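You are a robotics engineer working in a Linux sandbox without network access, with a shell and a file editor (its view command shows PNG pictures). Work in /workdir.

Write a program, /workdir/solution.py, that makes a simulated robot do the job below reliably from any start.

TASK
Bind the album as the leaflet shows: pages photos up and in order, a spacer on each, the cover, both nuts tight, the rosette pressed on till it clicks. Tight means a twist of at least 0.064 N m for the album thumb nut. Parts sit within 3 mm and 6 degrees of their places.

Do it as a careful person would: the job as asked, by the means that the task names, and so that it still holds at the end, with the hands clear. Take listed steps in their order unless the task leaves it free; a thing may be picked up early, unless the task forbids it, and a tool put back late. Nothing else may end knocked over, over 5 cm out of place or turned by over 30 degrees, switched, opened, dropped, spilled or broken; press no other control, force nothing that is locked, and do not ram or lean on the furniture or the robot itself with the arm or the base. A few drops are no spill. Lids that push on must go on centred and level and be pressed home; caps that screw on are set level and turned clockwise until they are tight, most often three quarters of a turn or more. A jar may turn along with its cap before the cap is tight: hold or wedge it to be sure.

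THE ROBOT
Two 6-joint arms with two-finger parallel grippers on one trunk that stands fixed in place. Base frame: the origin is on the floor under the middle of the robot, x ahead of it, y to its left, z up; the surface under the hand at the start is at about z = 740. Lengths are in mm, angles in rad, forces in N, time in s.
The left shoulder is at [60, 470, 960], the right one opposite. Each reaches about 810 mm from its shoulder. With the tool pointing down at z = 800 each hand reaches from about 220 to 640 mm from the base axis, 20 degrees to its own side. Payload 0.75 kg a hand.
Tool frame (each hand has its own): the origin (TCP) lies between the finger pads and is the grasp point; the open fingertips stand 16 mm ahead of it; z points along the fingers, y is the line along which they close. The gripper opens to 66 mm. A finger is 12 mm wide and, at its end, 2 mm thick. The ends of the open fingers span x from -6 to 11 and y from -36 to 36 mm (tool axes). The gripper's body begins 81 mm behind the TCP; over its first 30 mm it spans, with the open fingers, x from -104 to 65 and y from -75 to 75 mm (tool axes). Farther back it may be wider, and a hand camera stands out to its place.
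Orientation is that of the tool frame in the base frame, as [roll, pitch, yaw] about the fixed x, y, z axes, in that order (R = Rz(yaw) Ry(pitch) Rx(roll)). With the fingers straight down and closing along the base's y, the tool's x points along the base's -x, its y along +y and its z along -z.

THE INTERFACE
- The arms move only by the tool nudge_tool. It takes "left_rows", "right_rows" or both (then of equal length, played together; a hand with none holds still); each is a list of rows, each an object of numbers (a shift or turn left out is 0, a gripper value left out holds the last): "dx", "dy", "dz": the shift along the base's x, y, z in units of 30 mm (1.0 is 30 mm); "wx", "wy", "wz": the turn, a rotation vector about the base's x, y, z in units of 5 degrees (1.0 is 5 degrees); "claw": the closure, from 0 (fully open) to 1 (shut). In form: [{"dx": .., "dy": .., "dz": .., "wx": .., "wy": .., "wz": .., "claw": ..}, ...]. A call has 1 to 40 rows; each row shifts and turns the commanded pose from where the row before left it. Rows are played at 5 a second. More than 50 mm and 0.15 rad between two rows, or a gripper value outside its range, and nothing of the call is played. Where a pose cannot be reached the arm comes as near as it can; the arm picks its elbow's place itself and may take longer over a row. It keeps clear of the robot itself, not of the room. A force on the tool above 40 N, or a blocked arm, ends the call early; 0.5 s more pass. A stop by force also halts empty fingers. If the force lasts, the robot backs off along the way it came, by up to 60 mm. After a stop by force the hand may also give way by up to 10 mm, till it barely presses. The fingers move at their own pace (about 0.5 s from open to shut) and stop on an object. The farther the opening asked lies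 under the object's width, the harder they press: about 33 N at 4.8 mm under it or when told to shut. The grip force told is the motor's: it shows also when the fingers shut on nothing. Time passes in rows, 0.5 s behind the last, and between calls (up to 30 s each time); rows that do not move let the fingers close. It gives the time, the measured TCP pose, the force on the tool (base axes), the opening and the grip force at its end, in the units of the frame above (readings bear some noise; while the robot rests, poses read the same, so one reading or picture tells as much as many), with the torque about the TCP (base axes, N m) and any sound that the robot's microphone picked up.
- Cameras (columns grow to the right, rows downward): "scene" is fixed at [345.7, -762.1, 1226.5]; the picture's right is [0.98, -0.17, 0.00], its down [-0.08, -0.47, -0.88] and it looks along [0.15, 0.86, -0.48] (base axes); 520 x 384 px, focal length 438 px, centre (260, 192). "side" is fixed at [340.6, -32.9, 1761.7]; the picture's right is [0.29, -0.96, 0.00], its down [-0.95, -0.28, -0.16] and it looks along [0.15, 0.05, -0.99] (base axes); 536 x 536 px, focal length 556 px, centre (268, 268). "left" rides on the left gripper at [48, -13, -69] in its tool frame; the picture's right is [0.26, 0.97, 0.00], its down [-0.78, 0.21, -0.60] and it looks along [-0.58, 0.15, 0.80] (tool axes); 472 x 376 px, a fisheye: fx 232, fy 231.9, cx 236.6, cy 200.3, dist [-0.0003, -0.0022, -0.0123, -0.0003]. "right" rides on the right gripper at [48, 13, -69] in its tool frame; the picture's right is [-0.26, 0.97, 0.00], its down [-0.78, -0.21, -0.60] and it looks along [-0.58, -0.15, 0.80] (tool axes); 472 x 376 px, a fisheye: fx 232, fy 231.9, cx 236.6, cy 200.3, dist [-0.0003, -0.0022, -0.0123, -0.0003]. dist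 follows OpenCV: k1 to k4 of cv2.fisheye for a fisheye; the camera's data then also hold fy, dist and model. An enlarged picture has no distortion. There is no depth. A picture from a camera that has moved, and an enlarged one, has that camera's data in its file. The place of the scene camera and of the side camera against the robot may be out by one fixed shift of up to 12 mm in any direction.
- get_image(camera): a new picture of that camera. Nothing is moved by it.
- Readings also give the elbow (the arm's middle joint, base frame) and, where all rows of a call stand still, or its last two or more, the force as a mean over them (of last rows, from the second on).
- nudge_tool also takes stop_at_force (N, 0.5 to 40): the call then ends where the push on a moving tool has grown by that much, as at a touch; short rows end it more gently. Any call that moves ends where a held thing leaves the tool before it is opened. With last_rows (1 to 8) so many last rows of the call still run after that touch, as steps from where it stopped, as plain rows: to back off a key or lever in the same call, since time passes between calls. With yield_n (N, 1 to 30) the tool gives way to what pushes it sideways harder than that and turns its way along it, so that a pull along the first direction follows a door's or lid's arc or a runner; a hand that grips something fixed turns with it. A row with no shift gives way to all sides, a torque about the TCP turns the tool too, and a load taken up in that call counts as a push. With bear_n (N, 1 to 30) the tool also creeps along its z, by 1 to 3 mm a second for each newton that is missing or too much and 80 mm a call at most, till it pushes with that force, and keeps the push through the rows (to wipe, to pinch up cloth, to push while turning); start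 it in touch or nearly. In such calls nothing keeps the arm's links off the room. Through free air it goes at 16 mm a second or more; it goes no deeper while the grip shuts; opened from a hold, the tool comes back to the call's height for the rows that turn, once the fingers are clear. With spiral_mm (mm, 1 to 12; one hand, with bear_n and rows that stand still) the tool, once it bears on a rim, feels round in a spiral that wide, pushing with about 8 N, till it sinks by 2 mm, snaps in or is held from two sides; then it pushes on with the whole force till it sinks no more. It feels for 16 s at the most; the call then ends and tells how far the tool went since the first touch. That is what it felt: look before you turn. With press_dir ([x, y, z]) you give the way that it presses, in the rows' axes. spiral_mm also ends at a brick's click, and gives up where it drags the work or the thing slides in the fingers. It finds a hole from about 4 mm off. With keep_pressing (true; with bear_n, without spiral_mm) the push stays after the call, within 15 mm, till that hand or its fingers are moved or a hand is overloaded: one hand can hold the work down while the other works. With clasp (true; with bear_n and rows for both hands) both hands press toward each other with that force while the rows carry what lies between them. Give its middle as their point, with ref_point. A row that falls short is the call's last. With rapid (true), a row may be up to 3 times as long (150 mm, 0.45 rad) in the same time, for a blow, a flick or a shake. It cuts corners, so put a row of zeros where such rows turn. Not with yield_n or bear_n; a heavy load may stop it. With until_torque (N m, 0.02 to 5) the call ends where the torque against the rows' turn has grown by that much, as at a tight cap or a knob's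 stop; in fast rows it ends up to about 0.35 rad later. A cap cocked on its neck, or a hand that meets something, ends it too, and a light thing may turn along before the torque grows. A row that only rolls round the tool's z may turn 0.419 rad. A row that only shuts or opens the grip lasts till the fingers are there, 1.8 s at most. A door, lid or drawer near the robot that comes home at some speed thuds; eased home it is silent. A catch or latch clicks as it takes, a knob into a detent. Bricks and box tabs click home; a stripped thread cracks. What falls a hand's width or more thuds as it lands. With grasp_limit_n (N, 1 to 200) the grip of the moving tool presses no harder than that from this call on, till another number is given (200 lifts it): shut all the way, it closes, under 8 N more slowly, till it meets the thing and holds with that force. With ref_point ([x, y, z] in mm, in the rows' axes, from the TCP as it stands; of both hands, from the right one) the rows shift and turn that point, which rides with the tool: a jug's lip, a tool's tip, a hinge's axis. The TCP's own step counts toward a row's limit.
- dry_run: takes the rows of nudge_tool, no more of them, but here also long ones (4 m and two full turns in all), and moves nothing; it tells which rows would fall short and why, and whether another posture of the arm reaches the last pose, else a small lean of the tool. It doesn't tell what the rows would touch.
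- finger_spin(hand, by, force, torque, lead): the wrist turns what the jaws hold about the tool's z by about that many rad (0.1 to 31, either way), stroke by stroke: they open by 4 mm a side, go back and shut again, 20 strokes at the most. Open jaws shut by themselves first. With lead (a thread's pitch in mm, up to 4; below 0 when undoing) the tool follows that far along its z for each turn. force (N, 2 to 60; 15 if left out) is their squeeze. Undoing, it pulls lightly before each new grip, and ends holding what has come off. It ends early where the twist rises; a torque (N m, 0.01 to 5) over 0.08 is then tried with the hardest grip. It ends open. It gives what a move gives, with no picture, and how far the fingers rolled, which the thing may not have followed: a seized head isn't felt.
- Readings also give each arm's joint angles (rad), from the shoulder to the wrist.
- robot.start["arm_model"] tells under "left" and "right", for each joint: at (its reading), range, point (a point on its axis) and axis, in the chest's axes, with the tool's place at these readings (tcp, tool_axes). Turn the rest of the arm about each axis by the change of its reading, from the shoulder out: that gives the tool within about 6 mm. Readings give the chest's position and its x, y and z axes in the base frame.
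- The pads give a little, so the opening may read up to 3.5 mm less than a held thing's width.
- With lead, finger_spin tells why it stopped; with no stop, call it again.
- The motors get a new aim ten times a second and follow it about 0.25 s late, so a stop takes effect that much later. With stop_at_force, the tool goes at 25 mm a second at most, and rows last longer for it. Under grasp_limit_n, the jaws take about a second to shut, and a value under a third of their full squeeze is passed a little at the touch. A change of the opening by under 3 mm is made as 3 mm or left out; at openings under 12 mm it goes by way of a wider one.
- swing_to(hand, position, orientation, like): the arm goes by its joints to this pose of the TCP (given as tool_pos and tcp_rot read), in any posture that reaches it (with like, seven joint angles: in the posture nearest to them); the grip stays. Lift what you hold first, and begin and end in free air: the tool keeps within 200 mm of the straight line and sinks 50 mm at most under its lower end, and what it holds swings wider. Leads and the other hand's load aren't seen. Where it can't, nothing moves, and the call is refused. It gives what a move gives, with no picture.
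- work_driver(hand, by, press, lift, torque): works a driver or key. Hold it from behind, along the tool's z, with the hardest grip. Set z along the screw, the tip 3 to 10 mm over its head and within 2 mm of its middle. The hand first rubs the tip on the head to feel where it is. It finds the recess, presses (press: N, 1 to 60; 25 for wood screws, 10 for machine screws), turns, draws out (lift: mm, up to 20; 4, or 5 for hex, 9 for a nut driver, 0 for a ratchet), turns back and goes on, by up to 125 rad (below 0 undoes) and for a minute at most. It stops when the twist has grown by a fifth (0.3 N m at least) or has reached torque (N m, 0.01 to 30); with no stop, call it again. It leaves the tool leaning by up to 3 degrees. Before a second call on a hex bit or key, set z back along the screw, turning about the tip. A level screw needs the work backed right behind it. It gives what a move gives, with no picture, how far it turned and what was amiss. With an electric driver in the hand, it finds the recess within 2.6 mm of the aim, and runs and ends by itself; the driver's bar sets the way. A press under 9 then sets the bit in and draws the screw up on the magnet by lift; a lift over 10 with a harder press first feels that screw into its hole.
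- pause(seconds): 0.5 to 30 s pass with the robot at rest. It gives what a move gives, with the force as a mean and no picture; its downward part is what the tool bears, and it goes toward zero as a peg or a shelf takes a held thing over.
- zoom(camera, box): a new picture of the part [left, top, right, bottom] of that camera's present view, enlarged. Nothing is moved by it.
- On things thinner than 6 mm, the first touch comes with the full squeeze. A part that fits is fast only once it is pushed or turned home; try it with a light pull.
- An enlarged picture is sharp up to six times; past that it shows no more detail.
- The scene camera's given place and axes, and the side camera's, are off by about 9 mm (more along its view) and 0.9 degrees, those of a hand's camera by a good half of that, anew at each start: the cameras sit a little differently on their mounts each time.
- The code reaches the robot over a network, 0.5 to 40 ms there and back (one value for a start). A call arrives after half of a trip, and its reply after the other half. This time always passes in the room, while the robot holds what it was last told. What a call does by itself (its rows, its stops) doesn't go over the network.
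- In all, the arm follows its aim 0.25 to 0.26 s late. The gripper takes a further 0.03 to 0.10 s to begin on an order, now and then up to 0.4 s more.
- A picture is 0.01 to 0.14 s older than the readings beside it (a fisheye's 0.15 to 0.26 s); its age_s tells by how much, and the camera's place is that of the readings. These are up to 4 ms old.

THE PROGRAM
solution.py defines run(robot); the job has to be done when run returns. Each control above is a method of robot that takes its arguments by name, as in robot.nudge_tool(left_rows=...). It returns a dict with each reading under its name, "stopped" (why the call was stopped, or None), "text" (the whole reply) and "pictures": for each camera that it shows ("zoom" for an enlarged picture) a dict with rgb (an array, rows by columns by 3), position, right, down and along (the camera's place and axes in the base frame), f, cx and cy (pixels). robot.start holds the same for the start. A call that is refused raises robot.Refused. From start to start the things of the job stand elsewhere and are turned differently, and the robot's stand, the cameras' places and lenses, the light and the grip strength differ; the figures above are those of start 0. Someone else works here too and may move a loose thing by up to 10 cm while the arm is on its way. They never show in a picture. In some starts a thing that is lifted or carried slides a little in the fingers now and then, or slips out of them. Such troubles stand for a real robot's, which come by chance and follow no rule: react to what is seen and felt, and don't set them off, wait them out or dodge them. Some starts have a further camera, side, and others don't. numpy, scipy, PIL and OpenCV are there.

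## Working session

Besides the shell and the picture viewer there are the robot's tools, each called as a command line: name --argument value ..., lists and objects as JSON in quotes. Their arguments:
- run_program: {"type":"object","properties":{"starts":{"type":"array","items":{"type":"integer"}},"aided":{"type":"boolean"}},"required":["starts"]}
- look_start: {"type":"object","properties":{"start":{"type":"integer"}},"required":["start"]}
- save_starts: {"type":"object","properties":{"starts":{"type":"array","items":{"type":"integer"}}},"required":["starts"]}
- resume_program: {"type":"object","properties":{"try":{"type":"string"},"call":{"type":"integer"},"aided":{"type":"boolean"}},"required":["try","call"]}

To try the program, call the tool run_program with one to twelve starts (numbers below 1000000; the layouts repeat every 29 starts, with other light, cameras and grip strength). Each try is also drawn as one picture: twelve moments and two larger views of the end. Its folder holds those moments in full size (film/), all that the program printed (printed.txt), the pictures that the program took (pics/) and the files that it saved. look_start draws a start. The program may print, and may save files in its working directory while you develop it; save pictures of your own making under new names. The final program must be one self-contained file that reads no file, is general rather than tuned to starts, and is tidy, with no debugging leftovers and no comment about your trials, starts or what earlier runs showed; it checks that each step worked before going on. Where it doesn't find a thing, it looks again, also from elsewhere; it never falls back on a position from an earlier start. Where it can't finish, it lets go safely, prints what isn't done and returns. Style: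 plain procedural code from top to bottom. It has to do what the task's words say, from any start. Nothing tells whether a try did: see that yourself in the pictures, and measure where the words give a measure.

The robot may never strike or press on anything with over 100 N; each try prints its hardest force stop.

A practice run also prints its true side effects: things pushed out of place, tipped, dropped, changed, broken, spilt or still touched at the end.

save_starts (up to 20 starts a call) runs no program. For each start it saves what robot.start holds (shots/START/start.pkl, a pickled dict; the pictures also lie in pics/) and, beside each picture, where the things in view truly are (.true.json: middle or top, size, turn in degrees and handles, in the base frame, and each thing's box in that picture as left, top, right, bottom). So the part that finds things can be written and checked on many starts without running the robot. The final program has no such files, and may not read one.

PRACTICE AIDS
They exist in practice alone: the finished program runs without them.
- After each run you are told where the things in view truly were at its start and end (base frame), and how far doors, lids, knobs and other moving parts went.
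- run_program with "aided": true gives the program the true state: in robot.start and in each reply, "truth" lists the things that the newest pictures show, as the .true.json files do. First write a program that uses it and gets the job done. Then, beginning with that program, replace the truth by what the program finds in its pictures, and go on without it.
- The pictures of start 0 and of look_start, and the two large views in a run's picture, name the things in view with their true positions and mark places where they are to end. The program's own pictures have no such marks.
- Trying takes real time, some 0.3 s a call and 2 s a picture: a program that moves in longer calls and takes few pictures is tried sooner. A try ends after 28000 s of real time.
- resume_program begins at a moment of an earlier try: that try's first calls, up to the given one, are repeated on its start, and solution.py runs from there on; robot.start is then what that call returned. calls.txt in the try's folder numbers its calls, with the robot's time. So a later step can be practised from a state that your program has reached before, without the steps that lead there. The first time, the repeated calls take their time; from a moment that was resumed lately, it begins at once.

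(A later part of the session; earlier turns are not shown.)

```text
............................................................................................................................................................................................................................................................................................................................................................................................................................................................................................................................................................................................................................................................................................................................................................................................................................................................................................................................................................................................................................................................................................................................................................................................................................................................................................................................................................................................................................................................................................................................................................

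start 18: the program ran to its end; ended at 248 s after 120 calls; force stops 0; side effects: none; picture: runs/038_start18/film.png
truly, at the start (base frame, mm): red album page middle [635.0, 295.0, 755.0], turned -90.0 degrees; spacer strip middle [480.0, -100.0, 754.0], turned -90.0 degrees; cream album page middle [480.0, 205.0, 755.0], turned -90.0 degrees; spacer strip middle [480.0, -148.0, 754.0], turned -90.0 degrees; green album page middle [480.0, 385.0, 755.0], turned -90.0 degrees; spacer strip middle [480.0, -196.0, 754.0], turned -90.0 degrees; pink album page middle [635.0, 205.0, 755.0], turned -90.0 degrees; spacer strip middle [480.0, -244.0, 754.0], turned -90.0 degrees; blue album page middle [480.0, 295.0, 755.0], turned -90.0 degrees; spacer strip middle [480.0, -292.0, 754.0], turned -90.0 degrees; album front cover middle [635.0, -105.0, 757.0], turned -90.0 degrees; album thumb nut middle [466.0, -360.0, 746.0], turned 153.0 degrees; album thumb nut middle [407.0, 36.0, 752.0], turned -61.0 degrees; red rosette middle [646.0, -250.0, 752.0], turned -158.0 degrees; album back cover middle [505.0, 50.0, 765.0], turned -90.0 degrees; brown project board middle [560.0, 50.0, 746.0], turned -90.0 degrees
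truly, at the end (base frame, mm): red album page middle [635.0, 295.0, 755.0], turned -90.0 degrees; spacer strip middle [480.0, -100.0, 754.0], turned -90.0 degrees; cream album page middle [480.0, 205.0, 755.0], turned -90.0 degrees; spacer strip middle [480.0, -148.0, 754.0], turned -90.0 degrees; green album page middle [480.0, 385.0, 755.0], turned -90.0 degrees; spacer strip middle [480.0, -196.0, 754.0], turned -90.0 degrees; pink album page middle [635.0, 205.0, 755.0], turned -90.0 degrees; spacer strip middle [480.0, -244.0, 754.0], turned -90.0 degrees; blue album page middle [480.0, 295.0, 755.0], turned -90.0 degrees; spacer strip middle [480.0, -292.0, 754.0], turned -90.0 degrees; album front cover middle [635.0, -105.0, 757.0], turned -90.0 degrees; album thumb nut middle [532.0, -40.0, 752.0], turned -168.0 degrees; album thumb nut middle [407.0, 36.0, 752.0], turned -62.0 degrees; red rosette middle [646.0, -249.0, 752.0], turned -159.0 degrees; album back cover middle [505.0, 50.0, 765.0], turned -90.0 degrees; brown project board middle [560.0, 50.0, 746.0], turned -90.0 degrees
7.]
  found nut False 1.0 [-27.6 -89.8  -1. ] [-28.2 -89.6   0. ] [0. 1.] T [-28 -89   6] y-78 t0 | T [-153  -14    6] y28 t0 |
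  plan nut 2.1 left [39, 0, 0, -2.5] -37.0 None hind 0.0
  sight nut 1.0 1.0 [ 0.   0.1 -0.9 -1.3  1.8 -0. ]
  pick nut [ 0.3 -0.3 -0.2  0.6 -0.3 -0.3] [-0.7 -0.1 -0.9  2.9  5.3 -3. ] 17.0
  hold 1.0 [ 0.1  0.2 -0.  -0.8  0.5 -0. ] 17.0
FETCHED nut left True T [-27 -90  33] y-78 t0 | T [-153  -14    6] y28 t0 |
  release [-0.5 -0.4  0.4 -5.2 -3.1  0.2]
  plan rosette 0.2 right [31, 0, 0, -1.5] -0.0 None hind 0.0
  sight rosette 1.0 1.0 [-0.7  0.1  1.2 34.5 -5.8  0. ]
  pick rosette [-0.1  0.9  0.1  5.6 -6.4  2.9] [-0.9  0.3 -0.4  2.5 -1.4  1.4] 28.8
  hold 1.0 [ 0.7  0.2 -0.1 -5.2  5.6  0. ] 28.8
FETCHED rosette right True T [  81 -298   31] y-69 t0 |
  release [-0.8  0.  -0.4  0.7  2.8  0.4]
Not done: red page, spacer, cream page, spacer, green page, spacer, pink page, spacer, blue page, spacer, front cover, nut, nut, rosette
calls 120 real 240 21:11 21:15 
............................................................................................................................................................................................................................................................................................................................................................................................................................................................................................................................................................................................................................................................................................................................................................................................................................................................................................................................................................................................................................................................................................................................................................................................................................................................................................................................................................................................................................................................................................................................................................

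start 20: the program ran to its end; ended at 185 s after 92 calls; force stops 0; side effects: none; picture: runs/038_start20/film.png
truly, at the start (base frame, mm): red album page middle [635.0, 245.0, 755.0], turned -90.0 degrees; spacer strip middle [480.0, -150.0, 754.0], turned -90.0 degrees; cream album page middle [480.0, 155.0, 755.0], turned -90.0 degrees; spacer strip middle [480.0, -198.0, 754.0], turned -90.0 degrees; green album page middle [480.0, 335.0, 755.0], turned -90.0 degrees; spacer strip middle [480.0, -246.0, 754.0], turned -90.0 degrees; pink album page middle [635.0, 155.0, 755.0], turned -90.0 degrees; spacer strip middle [480.0, -294.0, 754.0], turned -90.0 degrees; blue album page middle [480.0, 245.0, 755.0], turned -90.0 degrees; spacer strip middle [480.0, -342.0, 754.0], turned -90.0 degrees; album front cover middle [635.0, -155.0, 757.0], turned -90.0 degrees; album thumb nut middle [402.0, -56.0, 752.0], turned 36.0 degrees; album thumb nut middle [443.0, -396.0, 746.0], turned 121.0 degrees; red rosette middle [630.0, -335.0, 752.0], turned 93.0 degrees; album back cover middle [505.0, 0.0, 765.0], turned -90.0 degrees; brown project board middle [560.0, 0.0, 746.0], turned -90.0 degrees
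truly, at the end (base frame, mm): red album page middle [635.0, 245.0, 755.0], turned -90.0 degrees; spacer strip middle [480.0, -150.0, 754.0], turned -90.0 degrees; cream album page middle [480.0, 155.0, 755.0], turned -90.0 degrees; spacer strip middle [480.0, -198.0, 754.0], turned -90.0 degrees; green album page middle [480.0, 335.0, 755.0], turned -90.0 degrees; spacer strip middle [480.0, -246.0, 754.0], turned -90.0 degrees; pink album page middle [635.0, 155.0, 755.0], turned -90.0 degrees; spacer strip middle [480.0, -294.0, 754.0], turned -90.0 degrees; blue album page middle [480.0, 245.0, 755.0], turned -90.0 degrees; spacer strip middle [480.0, -342.0, 754.0], turned -90.0 degrees; album front cover middle [635.0, -155.0, 757.0], turned -90.0 degrees; album thumb nut middle [402.0, -56.0, 752.0], turned 36.0 degrees; album thumb nut middle [444.0, -396.0, 746.0], turned 120.0 degrees; red rosette middle [630.0, -335.0, 752.0], turned 93.0 degrees; album back cover middle [505.0, 0.0, 765.0], turned -90.0 degrees; brown project board middle [560.0, 0.0, 746.0], turned -90.0 degrees
t 1.0 1.0 [  2.4 -10.4  -1.4   5.6  10.7  -0. ]
  plan nut 1.1 right [31, 0, 0, -2.5] -75.0 None hind 0.0
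  sight nut 0.98 0.98 [ -0.3   0.4   1.2   8.8 -19.9  -0. ]
  pick nut [-1.2 -0.7 -0.5 -3.3  7.2 -5.5] [-0.5 -0.5 -0.9 -2.2  5.3 -2.5] 17.1
  hold 1.0 [ 0.5 -0.3  0.  -0.3  0.4  0. ] 17.1
FETCHED nut right True T [-160  -57    4] y126 t0 | T [-117 -396   23] y211 t0 |
  release [ 0.8  0.1  1.3  2.5 -5.9  0.3]
  plan rosette 0.0 right [31, 0, 0, -1.5] -0.0 None hind 0.0
  locate right 175 0.86 0.12 [ 2.   3.8  0.4  9.1 -6.9  1.4]
  sight rosette 1.0 1.0 [-1.  -0.   2.8  4.   2.5  0. ]
  pick rosette [  0.7  -0.1   0.5   6.3 -14.2   0.2] [-0.7 -0.  -0.5  6.1 -7.4  0.4] 29.4
  hold 1.0 [-0.1  0.1 -0.  -1.5  0.6  0. ] 29.4
FETCHED rosette right True T [  68 -336   29] y183 t0 |
  release [-0.5  0.1  1.3 -2.   1.   0.2]
Not done: red page, spacer, cream page, spacer, green page, spacer, pink page, spacer, blue page, spacer, front cover, nut, nut, rosette
calls 92 real 185 21:11 21:14 
............................................................................................................................................................................................................................................................................................................................................................................................................................................................................................................................................................................................................................................................................................................................................................................................................................................................................................................................................................................................................................................................................................................................................................................................................................................................................................................................................................................................................................................................................................................................................................

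start 21: the program ran to its end; ended at 272 s after 125 calls; force stops 0; side effects: none; picture: runs/038_start21/film.png
truly, at the start (base frame, mm): red album page middle [635.0, 295.0, 755.0], turned -90.0 degrees; spacer strip middle [480.0, -100.0, 754.0], turned -90.0 degrees; cream album page middle [480.0, 205.0, 755.0], turned -90.0 degrees; spacer strip middle [480.0, -148.0, 754.0], turned -90.0 degrees; green album page middle [480.0, 385.0, 755.0], turned -90.0 degrees; spacer strip middle [480.0, -196.0, 754.0], turned -90.0 degrees; pink album page middle [635.0, 205.0, 755.0], turned -90.0 degrees; spacer strip middle [480.0, -244.0, 754.0], turned -90.0 degrees; blue album page middle [480.0, 295.0, 755.0], turned -90.0 degrees; spacer strip middle [480.0, -292.0, 754.0], turned -90.0 degrees; album front cover middle [635.0, -105.0, 757.0], turned -90.0 degrees; album thumb nut middle [505.0, -381.0, 746.0], turned -162.0 degrees; album thumb nut middle [439.0, -373.0, 746.0], turned -26.0 degrees; red rosette middle [651.0, -302.0, 752.0], turned -38.0 degrees; album back cover middle [505.0, 50.0, 765.0], turned -90.0 degrees; brown project board middle [560.0, 50.0, 746.0], turned -90.0 degrees
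truly, at the end (base frame, mm): red album page middle [635.0, 295.0, 755.0], turned -90.0 degrees; spacer strip middle [480.0, -100.0, 754.0], turned -90.0 degrees; cream album page middle [480.0, 205.0, 755.0], turned -90.0 degrees; spacer strip middle [480.0, -148.0, 754.0], turned -90.0 degrees; green album page middle [480.0, 385.0, 755.0], turned -90.0 degrees; spacer strip middle [480.0, -196.0, 754.0], turned -90.0 degrees; pink album page middle [635.0, 205.0, 755.0], turned -90.0 degrees; spacer strip middle [480.0, -244.0, 754.0], turned -90.0 degrees; blue album page middle [480.0, 295.0, 755.0], turned -90.0 degrees; spacer strip middle [480.0, -292.0, 754.0], turned -90.0 degrees; album front cover middle [635.0, -105.0, 757.0], turned -90.0 degrees; album thumb nut middle [465.0, -23.0, 752.0], turned -125.0 degrees; album thumb nut middle [434.0, -20.0, 752.0], turned 10.0 degrees; red rosette middle [651.0, -302.0, 752.0], turned -38.0 degrees; album back cover middle [505.0, 50.0, 765.0], turned -90.0 degrees; brown project board middle [560.0, 50.0, 746.0], turned -90.0 degrees
-0.2  -0. ]
  pick nut [ 1.  -0.6  0.8 -1.  -1.8 -2.3] [ 0.6 -0.5  0.3 -2.1  0.2  1.4] 17.3
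  release [ 0.3  0.6  1.8  0.2 -1.2  1.1]
  plan nut 0.6 left [31, 0, 0, -2.5] -22.0 None hind 0.0
  sight nut 1.0 1.0 [-1.1  0.8  0.4 -0.1  3.5  0. ]
  pick nut [ 0.2 -0.1  0.1 -6.6 -3.7 -4.2] [-0.2  0.5 -0.3 -2.1 -3.3  0.6] 17.0
  hold 1.0 [-0.1  0.2 -0.   0.3  0.6 -0. ] 17.0
FETCHED nut left True T [-96 -73  29] y-35 t0 | T [-126  -70    6] y100 t0 |
  release [0.5 0.8 0.7 3.2 0.2 1.1]
  plan rosette 0.1 right [31, 0, 0, -1.5] 0.0 None hind 0.0
  sight rosette 1.0 1.0 [-1.1 -0.   1.8  6.8  0.5  0. ]
  pick rosette [-0.   0.   0.2  4.  -6.1  1.3] [-0.3  0.6 -0.   3.  -4.9  6.1] 28.9
  hold 0.86 [ 0.4  0.3  0.  -0.6 -1.5  0. ] 28.9
FETCHED rosette right True T [ 103 -352   32] y52 t0 |
  release [-0.6 -0.2  0.4 -0.7  1.1 -1.5]
Not done: red page, spacer, cream page, spacer, green page, spacer, pink page, spacer, blue page, spacer, front cover, nut, nut, rosette
calls 125 real 263 21:11 21:15 
.....................................................................................................................................................................................................................................................................................................................................................................................................................................................................................................................................................................................................................................................................................................................................................................................................................................................................................................................................................................................................................................................................................................................................................................................................................................................................................................................................................................................................................................................................................................................................................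.......

start 22: the program ran to its end; ended at 227 s after 107 calls; force stops 0; side effects: none; picture: runs/038_start22/film.png
truly, at the start (base frame, mm): red album page middle [635.0, 295.0, 755.0], turned -90.0 degrees; spacer strip middle [480.0, -100.0, 754.0], turned -90.0 degrees; cream album page middle [480.0, 205.0, 755.0], turned -90.0 degrees; spacer strip middle [480.0, -148.0, 754.0], turned -90.0 degrees; green album page middle [480.0, 385.0, 755.0], turned -90.0 degrees; spacer strip middle [480.0, -196.0, 754.0], turned -90.0 degrees; pink album page middle [635.0, 205.0, 755.0], turned -90.0 degrees; spacer strip middle [480.0, -244.0, 754.0], turned -90.0 degrees; blue album page middle [480.0, 295.0, 755.0], turned -90.0 degrees; spacer strip middle [480.0, -292.0, 754.0], turned -90.0 degrees; album front cover middle [635.0, -105.0, 757.0], turned -90.0 degrees; album thumb nut middle [415.0, 17.0, 752.0], turned 75.0 degrees; album thumb nut middle [362.0, -353.0, 746.0], turned -147.0 degrees; red rosette middle [688.0, -206.0, 752.0], turned 104.0 degrees; album back cover middle [505.0, 50.0, 765.0], turned -90.0 degrees; brown project board middle [560.0, 50.0, 746.0], turned -90.0 degrees
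truly, at the end (base frame, mm): red album page middle [635.0, 295.0, 755.0], turned -90.0 degrees; spacer strip middle [480.0, -100.0, 754.0], turned -90.0 degrees; cream album page middle [480.0, 205.0, 755.0], turned -90.0 degrees; spacer strip middle [480.0, -148.0, 754.0], turned -90.0 degrees; green album page middle [480.0, 385.0, 755.0], turned -90.0 degrees; spacer strip middle [480.0, -196.0, 754.0], turned -90.0 degrees; pink album page middle [635.0, 205.0, 755.0], turned -90.0 degrees; spacer strip middle [480.0, -244.0, 754.0], turned -90.0 degrees; blue album page middle [480.0, 295.0, 755.0], turned -90.0 degrees; spacer strip middle [480.0, -292.0, 754.0], turned -90.0 degrees; album front cover middle [635.0, -105.0, 757.0], turned -90.0 degrees; album thumb nut middle [435.0, -51.0, 752.0], turned 45.0 degrees; album thumb nut middle [436.0, 119.0, 752.0], turned -95.0 degrees; red rosette middle [688.0, -207.0, 752.0], turned 103.0 degrees; album back cover middle [505.0, 50.0, 765.0], turned -90.0 degrees; brown project board middle [560.0, 50.0, 746.0], turned -90.0 degrees
 pick nut [-0.6 -0.9 -0.2 -2.4  4.  -5.9] [-1.1 -1.2 -0.7 -4.6  7.1 -4.5] 17.5
  release [-0.2 -0.6  1.9 -4.3  4.4 -5.1]
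  plan nut 0.7 left [31, 0, 0, -2.5] -8.0 None hind 0.0
  sight nut 1.0 1.0 [-0.3  1.1  0.5 -6.6  1.8  0. ]
  pick nut [ 1.  -0.4  2.1 -5.  -1.1  2.5] [ 0.5 -0.7  1.6 -2.3 -3.6 -3.1] 17.5
  hold 1.0 [-0.   0.2 -0.  -0.2 -0.8 -0. ] 17.5
FETCHED nut left True T [-125 -101    6] y135 t0 | T [-67 -47  27] y-12 t1 |
  release [ 0.1 -0.5  0.8 -4.1 -0.6 -6.8]
  plan rosette 0.4 right [36, 0, 0, -1.5] 15.0 None hind 0.0
  sight rosette 1.0 1.0 [ -1.1  -0.5   0.3 -19.5  22.    0. ]
  pick rosette [-0.1  0.8  0.1  3.1 -1.9  1.9] [-0.3  0.9 -0.1  4.4 -0.1  0.4] 29.2
  hold 0.95 [ 0.4  0.3 -0.1 -1.6  5.7 -0. ] 29.2
FETCHED rosette right True T [ 127 -257   28] y194 t1 |
  release [-0.6 -1.3 -0.3 -1.1  3.8 -5.2]
Not done: red page, spacer, cream page, spacer, green page, spacer, pink page, spacer, blue page, spacer, front cover, nut, nut, rosette
calls 107 real 220 21:11 21:15 
............................................................................................................................................................................................................................................................................................................................................................................................................................................................................................................................................................................................................................................................................................................................................................................................................................................................................................................................................................................................................................................................................................................................................................................................................................................................................................................................................................................................................................................................................................................................................................

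start 24: the program ran to its end; ended at 260 s after 119 calls; force stops 0; side effects: none; picture: runs/038_start24/film.png
truly, at the start (base frame, mm): red album page middle [635.0, 295.0, 755.0], turned -90.0 degrees; spacer strip middle [480.0, -100.0, 754.0], turned -90.0 degrees; cream album page middle [480.0, 205.0, 755.0], turned -90.0 degrees; spacer strip middle [480.0, -148.0, 754.0], turned -90.0 degrees; green album page middle [480.0, 385.0, 755.0], turned -90.0 degrees; spacer strip middle [480.0, -196.0, 754.0], turned -90.0 degrees; pink album page middle [635.0, 205.0, 755.0], turned -90.0 degrees; spacer strip middle [480.0, -244.0, 754.0], turned -90.0 degrees; blue album page middle [480.0, 295.0, 755.0], turned -90.0 degrees; spacer strip middle [480.0, -292.0, 754.0], turned -90.0 degrees; album front cover middle [635.0, -105.0, 757.0], turned -90.0 degrees; album thumb nut middle [568.0, -376.0, 746.0], turned 33.0 degrees; album thumb nut middle [519.0, -376.0, 746.0], turned -147.0 degrees; red rosette middle [625.0, -189.0, 752.0], turned 111.0 degrees; album back cover middle [505.0, 50.0, 765.0], turned -90.0 degrees; brown project board middle [560.0, 50.0, 746.0], turned -90.0 degrees
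truly, at the end (base frame, mm): red album page middle [635.0, 295.0, 755.0], turned -90.0 degrees; spacer strip middle [480.0, -100.0, 754.0], turned -90.0 degrees; cream album page middle [480.0, 205.0, 755.0], turned -90.0 degrees; spacer strip middle [480.0, -148.0, 754.0], turned -90.0 degrees; green album page middle [480.0, 385.0, 755.0], turned -90.0 degrees; spacer strip middle [480.0, -196.0, 754.0], turned -90.0 degrees; pink album page middle [635.0, 205.0, 755.0], turned -90.0 degrees; spacer strip middle [480.0, -244.0, 754.0], turned -90.0 degrees; blue album page middle [480.0, 295.0, 755.0], turned -90.0 degrees; spacer strip middle [480.0, -292.0, 754.0], turned -90.0 degrees; album front cover middle [635.0, -105.0, 757.0], turned -90.0 degrees; album thumb nut middle [468.0, -25.0, 752.0], turned 68.0 degrees; album thumb nut middle [435.0, -22.0, 752.0], turned -105.0 degrees; red rosette middle [625.0, -191.0, 752.0], turned 111.0 degrees; album back cover middle [505.0, 50.0, 765.0], turned -90.0 degrees; brown project board middle [560.0, 50.0, 746.0], turned -90.0 degrees
 0. ]
  pick nut [-0.8 -0.6 -0.2 -2.6 11.4 -5.5] [-0.9 -0.9 -0.3 -4.6 13.5 -4.7] 16.9
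  release [ 1.2 -0.1  1.9  0.8 -5.9 -2.6]
  plan nut 0.6 left [31, 0, 0, -2.5] -8.0 None hind 0.0
  sight nut 1.0 1.0 [ 1.8 -0.7 -0.3 -1.7 -0.6 -0. ]
  pick nut [ 1.1 -0.2  0.   6.7  2.3  2.4] [ 0.7  1.  -0.4 11.6  3.5  4.9] 16.9
  hold 1.0 [ 0.7  0.2 -0.   0.2  0.3 -0. ] 16.9
FETCHED nut left True T [-93 -75  28] y157 t0 | T [-125  -72    6] y-15 t0 |
  release [ 0.2 -0.3 -0.1 -2.5  0.5 -0.6]
  plan rosette 0.1 right [31, 0, 0, -1.5] 0.0 None hind 0.0
  sight rosette 1.0 1.0 [-0.8  0.5  2.8 -7.8  0.2  0. ]
  pick rosette [-0.2  0.8  1.5  1.4 -3.7  1.4] [-0.7  1.3  0.9  4.8 -2.  -0.5] 29.1
  hold 0.89 [-0.4  0.3  0.   0.3 -2.3  0. ] 29.1
FETCHED rosette right True T [  64 -240   29] y201 t0 |
  release [ 0.3 -1.8  0.1 -5.3  0.5  0.1]
Not done: red page, spacer, cream page, spacer, green page, spacer, pink page, spacer, blue page, spacer, front cover, nut, nut, rosette
calls 119 real 243 21:11 21:15 
...............................................................................................................................................................................................................................................................................................................................................................................................................................................................................................................................................................................................................................................................................................................................................................................................................................................................................................................................................................................................................................................................................................................................................................................................................................................................................................................................................................................................................................................................................................................................................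.............

start 25: the program ran to its end; ended at 231 s after 113 calls; force stops 0; side effects: none; picture: runs/038_start25/film.png
truly, at the start (base frame, mm): red album page middle [635.0, 295.0, 755.0], turned -90.0 degrees; spacer strip middle [480.0, -100.0, 754.0], turned -90.0 degrees; cream album page middle [480.0, 205.0, 755.0], turned -90.0 degrees; spacer strip middle [480.0, -148.0, 754.0], turned -90.0 degrees; green album page middle [480.0, 385.0, 755.0], turned -90.0 degrees; spacer strip middle [480.0, -196.0, 754.0], turned -90.0 degrees; pink album page middle [635.0, 205.0, 755.0], turned -90.0 degrees; spacer strip middle [480.0, -244.0, 754.0], turned -90.0 degrees; blue album page middle [480.0, 295.0, 755.0], turned -90.0 degrees; spacer strip middle [480.0, -292.0, 754.0], turned -90.0 degrees; album front cover middle [635.0, -105.0, 757.0], turned -90.0 degrees; album thumb nut middle [475.0, -57.0, 752.0], turned 177.0 degrees; album thumb nut middle [385.0, -207.0, 746.0], turned 39.0 degrees; red rosette middle [686.0, -279.0, 752.0], turned -159.0 degrees; album back cover middle [505.0, 50.0, 765.0], turned -90.0 degrees; brown project board middle [560.0, 50.0, 746.0], turned -90.0 degrees
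truly, at the end (base frame, mm): red album page middle [635.0, 295.0, 755.0], turned -90.0 degrees; spacer strip middle [480.0, -100.0, 754.0], turned -90.0 degrees; cream album page middle [480.0, 205.0, 755.0], turned -90.0 degrees; spacer strip middle [480.0, -148.0, 754.0], turned -90.0 degrees; green album page middle [480.0, 385.0, 755.0], turned -90.0 degrees; spacer strip middle [480.0, -196.0, 754.0], turned -90.0 degrees; pink album page middle [635.0, 205.0, 755.0], turned -90.0 degrees; spacer strip middle [480.0, -244.0, 754.0], turned -90.0 degrees; blue album page middle [480.0, 295.0, 755.0], turned -90.0 degrees; spacer strip middle [480.0, -292.0, 754.0], turned -90.0 degrees; album front cover middle [635.0, -105.0, 757.0], turned -90.0 degrees; album thumb nut middle [476.0, -56.0, 752.0], turned 178.0 degrees; album thumb nut middle [435.0, -23.0, 752.0], turned 39.0 degrees; red rosette middle [686.0, -279.0, 752.0], turned -159.0 degrees; album back cover middle [505.0, 50.0, 765.0], turned -90.0 degrees; brown project board middle [560.0, 50.0, 746.0], turned -90.0 degrees
ck nut [-0.8 -0.1 -0.5  2.8 -0.1  3.8] [-0.8 -0.4 -0.6  0.9 -0.1  4.8] 17.2
  release [-0.8  0.   0.9 -1.5  3.2 -2. ]
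  plan nut 0.6 left [31, 0, 0, -2.5] 0.0 None hind 0.0
  sight nut 1.0 1.0 [ 0.4  0.5 -0.8  3.1  3.7 -0. ]
  pick nut [-0.1  0.7  0.9  4.7 -3.7 -1.9] [-0.1  0.5  0.5  4.2 -3.7 -2.4] 17.2
  hold 0.94 [-0.4  0.2 -0.  -0.2 -0.4 -0. ] 17.2
FETCHED nut left True T [ -84 -106    6] y268 t0 | T [-125  -73   30] y129 t0 |
  release [ 0.2 -0.2  0.7 -1.2  0.2  2.6]
  plan rosette 0.2 right [31, 0, 0, -1.5] -0.0 None hind 0.0
  sight rosette 1.0 1.0 [  0.4   0.1   1.   14.6 -14.6   0. ]
  pick rosette [ 0.2 -0.1  0.7 -2.6  0.1 -1.4] [ 0.2 -0.1  0.8 -2.1  0.5 -0.9] 29.0
  hold 0.91 [-0.2  0.1 -0.1 -2.1  5.3 -0. ] 29.0
FETCHED rosette right True T [ 127 -328   28] y-69 t0 |
  release [-0.2  0.2  1.3  0.7 -0.6  1.7]
Not done: red page, spacer, cream page, spacer, green page, spacer, pink page, spacer, blue page, spacer, front cover, nut, nut, rosette
calls 113 real 222 21:11 21:15 
............................................................................................................................................................................................................................................................................................................................................................................................................................................................................................................................................................................................................................................................................................................................................................................................................................................................................................................................................................................................................................................................................................................................................................................................................................................................................................................................................................................................................................................................................................................................................................

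start 28: the program ran to its end; ended at 289 s after 135 calls; force stops 0; side effects: none; picture: runs/038_start28/film.png
truly, at the start (base frame, mm): red album page middle [635.0, 345.0, 755.0], turned -90.0 degrees; spacer strip middle [480.0, -50.0, 754.0], turned -90.0 degrees; cream album page middle [480.0, 255.0, 755.0], turned -90.0 degrees; spacer strip middle [480.0, -98.0, 754.0], turned -90.0 degrees; green album page middle [480.0, 435.0, 755.0], turned -90.0 degrees; spacer strip middle [480.0, -146.0, 754.0], turned -90.0 degrees; pink album page middle [635.0, 255.0, 755.0], turned -90.0 degrees; spacer strip middle [480.0, -194.0, 754.0], turned -90.0 degrees; blue album page middle [480.0, 345.0, 755.0], turned -90.0 degrees; spacer strip middle [480.0, -242.0, 754.0], turned -90.0 degrees; album front cover middle [635.0, -55.0, 757.0], turned -90.0 degrees; album thumb nut middle [480.0, -335.0, 746.0], turned 62.0 degrees; album thumb nut middle [588.0, -299.0, 746.0], turned 107.0 degrees; red rosette middle [627.0, -229.0, 752.0], turned -98.0 degrees; album back cover middle [505.0, 100.0, 765.0], turned -90.0 degrees; brown project board middle [560.0, 100.0, 746.0], turned -90.0 degrees
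truly, at the end (base frame, mm): red album page middle [635.0, 345.0, 755.0], turned -90.0 degrees; spacer strip middle [480.0, -50.0, 754.0], turned -90.0 degrees; cream album page middle [480.0, 255.0, 755.0], turned -90.0 degrees; spacer strip middle [480.0, -98.0, 754.0], turned -90.0 degrees; green album page middle [480.0, 435.0, 755.0], turned -90.0 degrees; spacer strip middle [480.0, -146.0, 754.0], turned -90.0 degrees; pink album page middle [635.0, 255.0, 755.0], turned -90.0 degrees; spacer strip middle [480.0, -194.0, 754.0], turned -90.0 degrees; blue album page middle [480.0, 345.0, 755.0], turned -90.0 degrees; spacer strip middle [480.0, -242.0, 754.0], turned -90.0 degrees; album front cover middle [635.0, -55.0, 757.0], turned -90.0 degrees; album thumb nut middle [437.0, 3.0, 752.0], turned 101.0 degrees; album thumb nut middle [513.0, -1.0, 752.0], turned 154.0 degrees; red rosette middle [627.0, -228.0, 752.0], turned -98.0 degrees; album back cover middle [505.0, 100.0, 765.0], turned -90.0 degrees; grey basket middle [560.0, -500.0, 780.0], turned 180.0 degrees
pick nut [ 0.6 -0.6  1.2  2.7 -6.9 -1.3] [ 0.4 -1.3  1.2 -1.6 -6.9 -3.9] 17.0
  release [ 0.2 -0.1  2.6  4.1  0.  -3.5]
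  plan nut 0.6 left [31, 0, 0, -2.5] 0.0 None hind 0.0
  sight nut 1.0 1.0 [ 1.4  1.7 -2.6  1.3 -1.6  0. ]
  pick nut [ 0.2  1.6 -0.2  3.3  1.5  4.5] [ 0.   0.9 -0.2  2.4  2.  -0. ] 17.0
  hold 0.94 [ 0.4  0.1 -0.  -0.1 -0.2 -0. ] 17.0
FETCHED nut left True T [-123  -96   31] y191 t0 | T [ -47 -101    6] y244 t0 |
  release [-0.1 -0.   2.1  0.5  0.5  0.3]
  plan rosette 5.2 right [39, 0, 0, -1.5] 0.0 None hind 0.0
  sight rosette 1.0 1.0 [ -0.5   0.2   0.9  21.6 -12.9   0. ]
  pick rosette [-0.7  0.3 -0.9 -5.2  3.8  2. ] [-0.6 -0.2 -0.9 -4.8  3.5 -0.5] 29.0
  hold 0.97 [-0.1  0.1 -0.1 -2.1  5.4 -0. ] 29.0
FETCHED rosette right True T [  56 -326   28] y-8 t0 |
  release [ 0.1  0.5  0.6  1.8 -4.8  6.3]
Not done: red page, spacer, cream page, spacer, green page, spacer, pink page, spacer, blue page, spacer, front cover, nut, nut, rosette
calls 135 real 264 21:11 21:15 
............................................................................................................................................................................................................................................................................................................................................................................................................................................................................................................................................................................................................................................................................................................................................................................................................................................................................................................................................................................................................................................................................................................................................................................................................................................................................................................................................................................................................................................................................................................................................................
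```

```bash
cd /workdir; for s in 15 10; do echo == $s; grep -v "fallen?" runs/038_start$s/printed.txt | cut -c1-190 | sed -n '5,70p' | grep -v "found .* page\|found spacer\|found .* cover"; done
```

```text
== 15
board left 642 0.18502303241320797 [-559.74  -47.01 -746.71   -0.      0.      0.      0.     -0.     -0.      0.02   -0.02    0.01    0.94   -0.01   14.6 ]
  locate left 520 0.94 0.12 [-0.6 -4.4 -2.2  8.2 -4.3  1.1]
rim [1.16 3.   5.1 ]
  found nut False 1.0 [-125.3 -406.3    1.4] [-123.1 -415.    -6. ] [0. 1.] T [-122 -417    0] y157 t0 | T [  20 -358    6] y247 t0 |
  found nut False 1.0 [  18.3 -357.3    1.6] [  19.7 -358.8    0. ] [0. 1.] T [-122 -417    0] y157 t0 | T [  20 -358    6] y247 t0 |
  found rosette False 1.0 [  73.7 -323.     0.1] [  73.8 -323.     0. ] [0. 1.] T [  72 -322    7] y-7 t0 |
  sight back cover 0.99 0.99 [-0.4 -0.5 -0.   6.2 -2.6 -7.7]
CHECKPOINT prepare call 41 real 101
  plan nut 6.7 right [31, 0, 0, -2.5] -37.0 (array([-125.,  -74.,    0.]), np.float64(0.0)) hind 0.0
  sight nut 1.0 1.0 [ 1.2 -2.5 -0.2 -1.1 -0.   0. ]
  pick nut [-0.2 -0.7  0.2 -6.1  2.8  4.6] [-0.3 -1.3 -0.1 -2.6 -0.6 -7.6] 16.9
   [call 51 nudge_tool] stopped in row 8 (right hand): the held thing left the tool; the commanded pose is now the measured one
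  LOOK FOR nut [-119. -415.   25.]
  found nut False 1.0 [-121.6 -416.1    1.1] [-121.1 -415.8   -6. ] [0. 0.] T [-122 -415    1] y158 t0 | T [  19 -358    7] y247 t0 |
  plan nut 6.7 right [31, 0, 0, -2.5] -37.0 (array([-125.,  -74.,    0.]), np.float64(0.0)) hind 0.0
  sight nut 1.0 1.0 [ 0.4 -0.   0.7 -2.9 11.5  0. ]
  pick nut [-0.4 -0.5  1.3 -1.4  5.5 -7.9] [ 0.6 -0.8  1.7 -2.4  0.4 -6.8] 17.3
  release [ 0.3  0.5  2.1 -3.  -3.3  5. ]
  plan nut 0.6 left [31, 0, 0, -2.5] -8.0 None hind 0.0
  sight nut 0 1.0 [-1.   1.2 -0.2  2.9 -2.7 -0. ]
  LOOK FOR nut [-123.  -72.   26.]
  found nut True 1.0 [-91.7 137.4   4. ] [-91.  142.2   0. ] [-0.  4.] T [-126  -72    6] y196 t0 | T [  20 -358    6] y247 t0 |
  plan nut 141.0 left [36, -5.3999999999999995, 0, -2.5] 90.0 (array([-125.,   71.,    0.]), np.float64(0.0)) hind 113.6
  NO SHOVE 158.07882820481825
  sight nut 0 0.69 [ 6.  -0.8  0.5 -3.6 -4.   0. ]
  LOOK FOR nut [-93. 140.  30.]
  found nut True 1.0 [-89.6 219.1  28.7] [-86.7 235.    0. ] [-0.  4.] T [-126  -72    6] y196 t0 | T [  20 -358    6] y247 t0 |
  plan nut 195.9 left [36, -5.3999999999999995, 0, -2.5] 90.0 (array([-125.,   71.,    0.]), np.float64(0.0)) hind 171.3
  NO SHOVE 680.9534937735081
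  sight nut 0 0.69 [ 1.6 -3.  -0.   3.5 -2.7  0. ]
  LOOK FOR nut [-86. 231.  29.]
  found nut True 0.94 [-62.5 320.2  18.7] [-58.2 331.3   0. ] [0. 1.] T [-126  -72    6] y196 t0 | T [  20 -358    6] y247 t0 |
  plan nut 184.7 left [39, 0, 0, -2.5] 0.0 None hind 183.4
  NO SHOVE 353.74399395932517
  sight nut 0 0.75 [ 2.3 -6.5  2.2 -1.1 -1.6  0. ]
  LOOK FOR nut [-55. 331.  30.]
  found nut True 1.0 [ 20.3 184.1  34. ] [ 38.9 146.1   0. ] [-0.  7.] T [-126  -72    6] y196 t0 | T [  20 -358    6] y247 t0 |
  plan nut 151.1 left [42, -5.3999999999999995, 0, -2.5] 45.0 (array([-125.,   71.,    0.]), np.float64(0.0)) hind 120.8
  NO SHOVE 670.0260494225251
  sight nut 0 0.74 [ 2.  -2.  -1.   0.8 -0.2 -0. ]
  plan nut 288.5 left [25, 0, 0, -2] 0.0 None hind 288.4
  NO SHOVE 81.86763476596036
  sight nut 0 0.58 [ 0.9 -6.9  0.2  2.2  3.6  0. ]
  LOOK FOR nut [ 36. 148.  28.]
  found nut True 0.95 [-65.9 149.   29.8] [-86.9 146.6   0. ] [-0.  5.] T [-126  -72    6] y196 t0 | T [  20 -358    6] y247 t0 |
  plan nut 199.8 left [25, -5.3999999999999995, 0, -2.5] 90.0 (array([-125.,   71.,    0.]), np.float64(0.0)) hind 175.1
  NO SHOVE 282.7569787065947
  sight nut 0 0.75 [ 1.8 -4.4  0.7 -3.   5.2  0. ]
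  LOOK FOR nut [-87. 143.  38.]
  found nut True 1.0 [-88.  225.   19.1] [-86.7 235.2   0. ] [-0.  1.] T [-126  -72    6] y196 t0 | T [  20 -358    6] y247 t0 |
  plan nut 201.0 left [36, -5.3999999999999995, 0, -2.5] 90.0 (array([-125.,   71.,    0.]), np.float64(0.0)) hind 176.3
  NO SHOVE 681.1511638904805
  sight nut 0 0.78 [ 1.5 -1.2  1.1  3.2  1.   0. ]
  LOOK FOR nut [-86. 231.  40.]
== 10
board left 681 0.2116851643536914 [-571.11  -33.7  -746.67    0.     -0.     -0.05   -0.      0.     -0.     -0.03   -0.     -0.      0.93    0.01   14.58]
  locate left 487 0.91 0.14 [ 0.3 -3.7 -2.4  6.5 -1.   1.5]
rim [1.74 3.33 5.42]
  locate left 310 0.9 0.12 [-7.2  0.2  0.7  2.1  8.1  3.1]
  found nut False 1.0 [  17.5 -246.9    0.1] [  17.5 -246.9    0. ] [0. 1.] T [  42 -400    0] y246 t0 | T [  18 -247    6] y-27 t0 |
  found nut False 1.0 [  31.4 -397.6    1.5] [  38.2 -398.9   -6. ] [0. 1.] T [  33 -398    2] y246 t0 | T [   9 -245    8] y-27 t0 |
  found rosette False 1.0 [ 119.6 -287.8    0.7] [ 120.4 -287.7    0. ] [0. 1.] T [ 111 -286    8] y-42 t0 |
  sight back cover 1.0 1.0 [-0.3 -2.3 -0.3  6.5 -7.4  8.1]
CHECKPOINT prepare call 41 real 95
  plan nut 6.6 right [31, 0, 0, -2.5] 0.0 (array([-125.,  -74.,    0.]), np.float64(0.0)) hind 0.0
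  sight nut 0 1.0 [ 0.5 -0.   0.7  5.4 -0.3  0. ]
  LOOK FOR nut [  19. -245.   28.]
  found nut False 1.0 [  17.8 -246.8    2.2] [  17.9 -246.7    0. ] [-0.  0.] T [  42 -400    0] y246 t0 | T [  18 -247    6] y-27 t0 |
  plan nut 6.6 right [31, 0, 0, -2.5] -0.0 (array([-125.,  -74.,    0.]), np.float64(0.0)) hind 0.0
  sight nut 0 1.0 [ 0.  -0.2  0.9  5.7  3.5  0. ]
  LOOK FOR nut [  20. -248.   39.]
  found nut False 1.0 [  18.  -246.7    2.1] [  18.  -246.6    0. ] [-0.  0.] T [  42 -400    0] y246 t0 | T [  18 -247    6] y-27 t0 |
  plan nut 6.6 right [31, 0, 0, -2.5] -0.0 (array([-125.,  -74.,    0.]), np.float64(0.0)) hind 0.0
  SHOVE 1.1 right 9.0 [  -1.2 -246.6    1.2] [  15.8 -246.6    1.2] -0.0
  sight nut 0.98 0.98 [ 0.8 -1.2  5.   9.2  1.7 -0. ]
  at start [ -1.    0.3  -0.8 -10.   19.8  -5.4]
  at end [-0.9  0.8 -0.5 -3.4  5.6  1.6]
  LOOK FOR nut [   9. -247.   64.]
  found nut False 1.0 [  28.  -245.4    0.1] [  28.  -245.4    0. ] [0. 0.] T [  42 -400    0] y246 t0 | T [  28 -246    6] y-19 t0 |
  plan nut 6.6 right [31, 0, 0, -2.5] 0.0 (array([-125.,  -74.,    0.]), np.float64(0.0)) hind 0.0
  sight nut 0 1.0 [ 0.1 -0.2  1.   4.7  3.3  0. ]
  LOOK FOR nut [  29. -246.   29.]
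  found nut False 1.0 [  28.  -245.5    2.1] [  28.1 -245.3    0. ] [-0.  0.] T [  42 -400    0] y246 t0 | T [  28 -246    6] y-19 t0 |
  plan nut 6.6 right [31, 0, 0, -2.5] -0.0 (array([-125.,  -74.,    0.]), np.float64(0.0)) hind 0.0
  sight nut 0 1.0 [-0.1 -0.1  1.  10.1  3.9  0. ]
  LOOK FOR nut [  28. -245.   38.]
  found nut False 1.0 [  28.1 -245.4    2.1] [  28.2 -245.3    0. ] [-0.  0.] T [  42 -400    0] y246 t0 | T [  28 -246    6] y-19 t0 |
  plan nut 6.6 right [31, 0, 0, -2.5] -0.0 (array([-125.,  -74.,    0.]), np.float64(0.0)) hind 0.0
  SHOVE 1.1 right 9.0 [   9.  -245.3    1.2] [  26.  -245.3    1.2] -0.0
  sight nut 1.0 1.0 [ 0.8 -1.   5.7  6.5  9.5  0. ]
  at start [  0.2  -0.    0.1 -12.3  17.4   2.3]
  at end [-0.6  0.9 -0.5 -0.6  2.   2.1]
  LOOK FOR nut [  22. -246.   65.]
  found nut False 1.0 [  38.6 -244.4    0.1] [  38.6 -244.4    0. ] [0. 0.] T [  42 -400    0] y246 t0 | T [  39 -244    6] y-15 t0 |
  plan nut 6.6 right [31, 0, 0, -2.5] 0.0 (array([-125.,  -74.,    0.]), np.float64(0.0)) hind 0.0
  sight nut 0 1.0 [ 0.  -0.1  1.   2.6  4.3  0. ]
  LOOK FOR nut [  40. -245.   29.]
  found nut False 1.0 [  38.7 -244.3    2. ] [  38.8 -244.2    0. ] [-0.  0.] T [  42 -400    0] y246 t0 | T [  39 -244    6] y-15 t0 |
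  plan nut 6.6 right [31, 0, 0, -2.5] -0.0 (array([-125.,  -74.,    0.]), np.float64(0.0)) hind 0.0
  sight nut 0 1.0 [-0.1 -0.4  1.3  1.8  2.6  0. ]
  LOOK FOR nut [  40. -245.   39.]
  found nut False 1.0 [  38.8 -244.3    1.7] [  38.8 -244.2    0. ] [-0.  0.] T [  42 -400    0] y246 t0 | T [  39 -244    6] y-15 t0 |
  plan nut 6.6 right [31, 0, 0, -2.5] -0.0 (array([-125.,  -74.,    0.]), np.float64(0.0)) hind 0.0
  SHOVE 1.1 right 9.0 [  19.7 -244.2    1.2] [  36.7 -244.2    1.2] -0.0
  sight nut 0.95 0.95 [ 0.6 -1.1  6.6 11.5  7.3  0. ]
  at start [ 1.8  0.6  0.6 -5.9  6.6 -0. ]
  at end [-0.5  0.8 -0.4 -0.8  1.1  1.5]
  LOOK FOR nut [  33. -245.   68.]
  found nut False 1.0 [  49.3 -243.     0.4] [  49.4 -243.     0. ] [0. 0.] T [  42 -400    0] y246 t0 | T [  50 -243    6] y-11 t0 |
```

```bash
cd /workdir && for s in 3; do echo == $s; grep -v "fallen?" runs/038_start$s/printed.txt | cut -c1-190 | sed -n '5,120p' | grep -v "found .* page\|found spacer\|found .* cover"; done; grep -c NOLOCK runs/038*/printed.txt
```

```text
== 3
mount left [ 5.   -3.89 -7.09 -0.    0.01  0.01] 92 92 0.08063563589444636
board left 650 0.23614419931426292 [-554.6    -7.67 -745.89    0.     -0.      0.02    0.     -0.01   -0.     -0.01    0.     -0.      1.      0.     14.48]
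  locate left 393 0.82 0.17 [-1.3 -2.9 -3.3  8.  -7.3  0.5]
rim [1.47 4.05 8.1 ]
  locate left 219 0.81 0.2 [ 6.5  2.6  0.9 -7.3 -2.8 -2.3]
  found nut False 1.0 [  36.6 -347.5    0.6] [  37.3 -347.6    0. ] [0. 1.] T [  38 -347    6] y214 t0 | T [-228 -427    0] y-74 t0 |
  found rosette False 1.0 [ 131.8 -246.9    2. ] [ 134.5 -246.4    0. ] [-0.  1.] T [ 138 -246    6] y118 t0 |
  found nut True 1.0 [-98.6 231.8  32.5] [-86.8 235.    0. ] [-0.  3.] T [  38 -347    6] y214 t0 | T [-228 -427    0] y-74 t0 |
  sight back cover 0.99 0.99 [-0.  -3.4 -0.6  7.7 -1.9  9.1]
CHECKPOINT prepare call 98 real 176
  plan nut 9.7 right [31, 0, 0, -2.5] -15.0 (array([-125.,  -71.,    0.]), np.float64(0.0)) hind 0.0
  sight nut 1.0 1.0 [ 0.6  0.6  0.7  3.4 -7.3  0. ]
  pick nut [ 0.2 -0.4 -0.2  1.3 -2.5 -1.1] [ 0.1 -0.4 -0.2  1.  -2.7 -3.4] 17.1
  release [ 0.2 -0.1  1.7  1.9 -1.1 -3.4]
  plan nut 3.6 left [39, 0, 0, -2.5] -22.0 None hind 0.0
  sight nut 1.0 1.0 [  0.1   0.1   0.4 -10.6  -5.7   0. ]
  pick nut [0.2 0.5 0.1 4.7 2.7 4.3] [0.2 0.6 0.  4.6 3.3 5.4] 17.1
  hold 1.0 [ 0.2  0.1 -0.  -0.4  1.  -0. ] 17.1
FETCHED nut left True T [-126  -72   30] y227 t0 | T [-228 -427    0] y-74 t0 |
  release [ 0.6  0.4  1.2 -2.2 -5.4  0.6]
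  plan nut 184.6 left [42, -5.3999999999999995, 0, -2.5] 90.0 (array([-125.,   72.,    0.]), np.float64(0.0)) hind 157.3
  NO SHOVE 635.6313165984424
  sight nut 0 0.81 [ 1.6 -0.8  0.7  3.7  7.7  0. ]
  plan nut 289.4 left [42, 0, 0, -2] -3.0 None hind 287.2
  NO SHOVE 234.612863654452
  sight nut 0 0.83 [ 3.6  5.  -1.7  4.7  7.7 -0. ]
  LOOK FOR nut [-89. 237.  28.]
  found nut True 1.0 [ 26.1 241.9  17.4] [ 38.6 240.7   0. ] [-0.  0.] T [-124  -71    6] y227 t0 | T [-228 -427    0] y-74 t0 |
  plan nut 151.2 left [39, -2.97, 0, -2.5] 60.0 (array([-125.,   71.,    0.]), np.float64(0.0)) hind 134.6
  NO SHOVE 455.4897384808774
  sight nut 0 0.68 [-1.1  1.   0.8  3.4  2.2  0. ]
  LOOK FOR nut [ 36. 240.  26.]
  found nut True 0.86 [ 36.2 240.4  21.7] [ 38.6 240.1   0. ] [-0.  1.] T [-124  -71    6] y227 t0 | T [-228 -427    0] y-74 t0 |
  plan nut 151.3 left [39, -2.97, 0, -2.5] 60.0 (array([-125.,   71.,    0.]), np.float64(0.0)) hind 134.6
  NO SHOVE 481.4800423462657
  sight nut 0 0.7 [ 2.   4.6 -0.9  1.6  5.1 -0. ]
  LOOK FOR nut [ 38. 239.  41.]
  found nut True 1.0 [ 35.4 235.2   6.2] [ 35.8 235.    0. ] [-0.  0.] T [-124  -71    6] y227 t0 | T [-228 -427    0] y-74 t0 |
  plan nut 116.7 left [36, -5.3999999999999995, 0, -2.5] 60.0 (array([-125.,   71.,    0.]), np.float64(0.0)) hind 88.9
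  NO SHOVE 461.8156873668319
  sight nut 0 0.86 [ 1.9 -0.9 -5.9  0.2  8.5 -0. ]
  plan nut 331.1 left [31, 0, 0, -2] -2.0 None hind 331.1
  SHOVE 48.5 left 0 [ 36.7 192.2   7.9] [ 37.2 205.7   7.9] -90.0
  sight nut 0 0.81 [-1.8  7.  -1.2 -2.2 -3.1 -0. ]
  at start [-0.9 -0.2  0.3  2.3 -2.6 -1.9]
  at end [ -0.5  -0.7  -0.5   6.8  -0.6 -12.3]
  LOOK FOR nut [ 36. 204.  72.]
  found nut True 0.97 [-54.2 325.4   3. ] [-56.  327.3   0. ] [-0.  5.] T [-124  -71    6] y227 t0 | T [-228 -427    0] y-74 t0 |
  plan nut 208.0 left [36, -5.3999999999999995, 0, -2.5] 90.0 (array([-125.,   72.,    0.]), np.float64(0.0)) hind 183.4
  NO SHOVE 415.8200549179025
  sight nut 0 0.74 [ 0.1 -4.9  0.6  4.8  1.2  0. ]
  LOOK FOR nut [-56. 326.  30.]
  found nut True 0.86 [-60.1 331.4   2.8] [-59.8 331.6   0. ] [-0.  1.] T [-124  -71    6] y227 t0 | T [-228 -427    0] y-74 t0 |
  plan nut 181.3 left [39, 0, 0, -2.5] -0.0 None hind 180.0
  NO SHOVE 476.29720837383456
  sight nut 0 0.77 [ 3.9 -6.6  2.4 -2.4  0.6  0. ]
  LOOK FOR nut [-58. 331.  40.]
  found nut True 1.0 [-98.7 232.2  31.1] [-86.9 235.4   0. ] [-0.  2.] T [-124  -71    6] y227 t0 | T [-228 -427    0] y-74 t0 |
  plan nut 187.2 left [39, -5.3999999999999995, 0, -2.5] 90.0 (array([-125.,   72.,    0.]), np.float64(0.0)) hind 162.0
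  NO SHOVE 635.6313165984424
  sight nut 0 0.79 [ 1.7 -3.5 -0.3  2.5  2.  -0. ]
  LOOK FOR nut [-88. 230.  42.]
  found nut True 1.0 [-99.  231.7  32.2] [-86.8 234.9   0. ] [-0.  2.] T [-124  -71    6] y227 t0 | T [-228 -427    0] y-74 t0 |
  plan nut 183.0 left [42, -5.3999999999999995, 0, -2.5] 90.0 (array([-125.,   72.,    0.]), np.float64(0.0)) hind 155.6
  NO SHOVE 635.6313165984424
  sight nut 0 0.89 [ 1.7 -0.8  0.5  2.9  4.2  0. ]
  plan nut 298.0 left [39, 0, 0, -2] -2.0 None hind 297.4
  NO SHOVE 141.72045404727422
  sight nut 0 0.91 [ 3.8  5.  -1.2 -1.5  5.6 -0. ]
  LOOK FOR nut [-90. 239.  48.]
  found nut True 1.0 [-61.3 324.   20.5] [-58.1 330.5   0. ] [0. 1.] T [-124  -71    6] y227 t0 | T [-228 -427    0] y-74 t0 |
  plan nut 202.8 left [39, 0, 0, -2.5] 0.0 None hind 201.5
  NO SHOVE 455.1902851253214
  sight nut 0 0.81 [ 1.9  4.5 -0.7  2.8  0.5 -0. ]
  LOOK FOR nut [-54. 331.  52.]
  found nut True 1.0 [-224.9 -423.7    4.3] [-228.2 -426.7   -6. ] [-0.  3.] T [-128  -71    5] y227 t0 | T [-232 -427   -1] y-74 t0 |
  plan nut 0.9 right [31, 0, 0, -2.5] -38.0 None hind 0.0
  NOLOCK right
  sight nut 0.92 0.92 [ 1.1  1.3 -2.3 -5.5  0.2  0. ]
  pick nut [ -1.1  -1.2  -0.6 -10.1  10.8  -7.9] [-1.6 -1.  -0.8 -9.4 11.3 -9.8] 17.3
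  hold 0.94 [ 0.9 -0.3  0.   0.4  0.9  0. ] 17.3
FETCHED nut right True T [-128  -71    5] y227 t0 | T [-229 -425   25] y-74 t1 |
  release [ 0.1  0.2  0.7  2.8 -0.1 -2.4]
  plan rosette 0.1 right [31, 0, 0, -1.5] 7.0 None hind 0.0
  sight rosette 1.0 1.0 [ 3.4  0.4  2.3 14.9 -3.3  0. ]
  pick rosette [-0.  -1.1  1.  -9.8 18.4 -8.6] [ 0.   0.6  1.1 -2.  18.6 -2.1] 29.0
  hold 0.89 [-0.1  0.6  0.1  1.9  0.2  0. ] 28.8
FETCHED rosette right True T [ 137 -246   29] y117 t0 |
  release [ 0.7  0.1 -0.2  0.2 -6.9  0.4]
Not done: red page, spacer, cream page, spacer, green page, spacer, pink page, spacer, blue page, spacer, front cover, nut, nut, rosette
calls 487 real 1136 21:11 21:30 
..............................................................................................................................................................................................
runs/038_start10/printed.txt:1
runs/038_start14/printed.txt:0
runs/038_start15/printed.txt:0
runs/038_start17/printed.txt:1
runs/038_start18/printed.txt:0
runs/038_start20/printed.txt:0
runs/038_start21/printed.txt:0
runs/038_start22/printed.txt:0
runs/038_start24/printed.txt:0
runs/038_start25/printed.txt:0
runs/038_start28/printed.txt:0
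runs/038_start3/printed.txt:1
```

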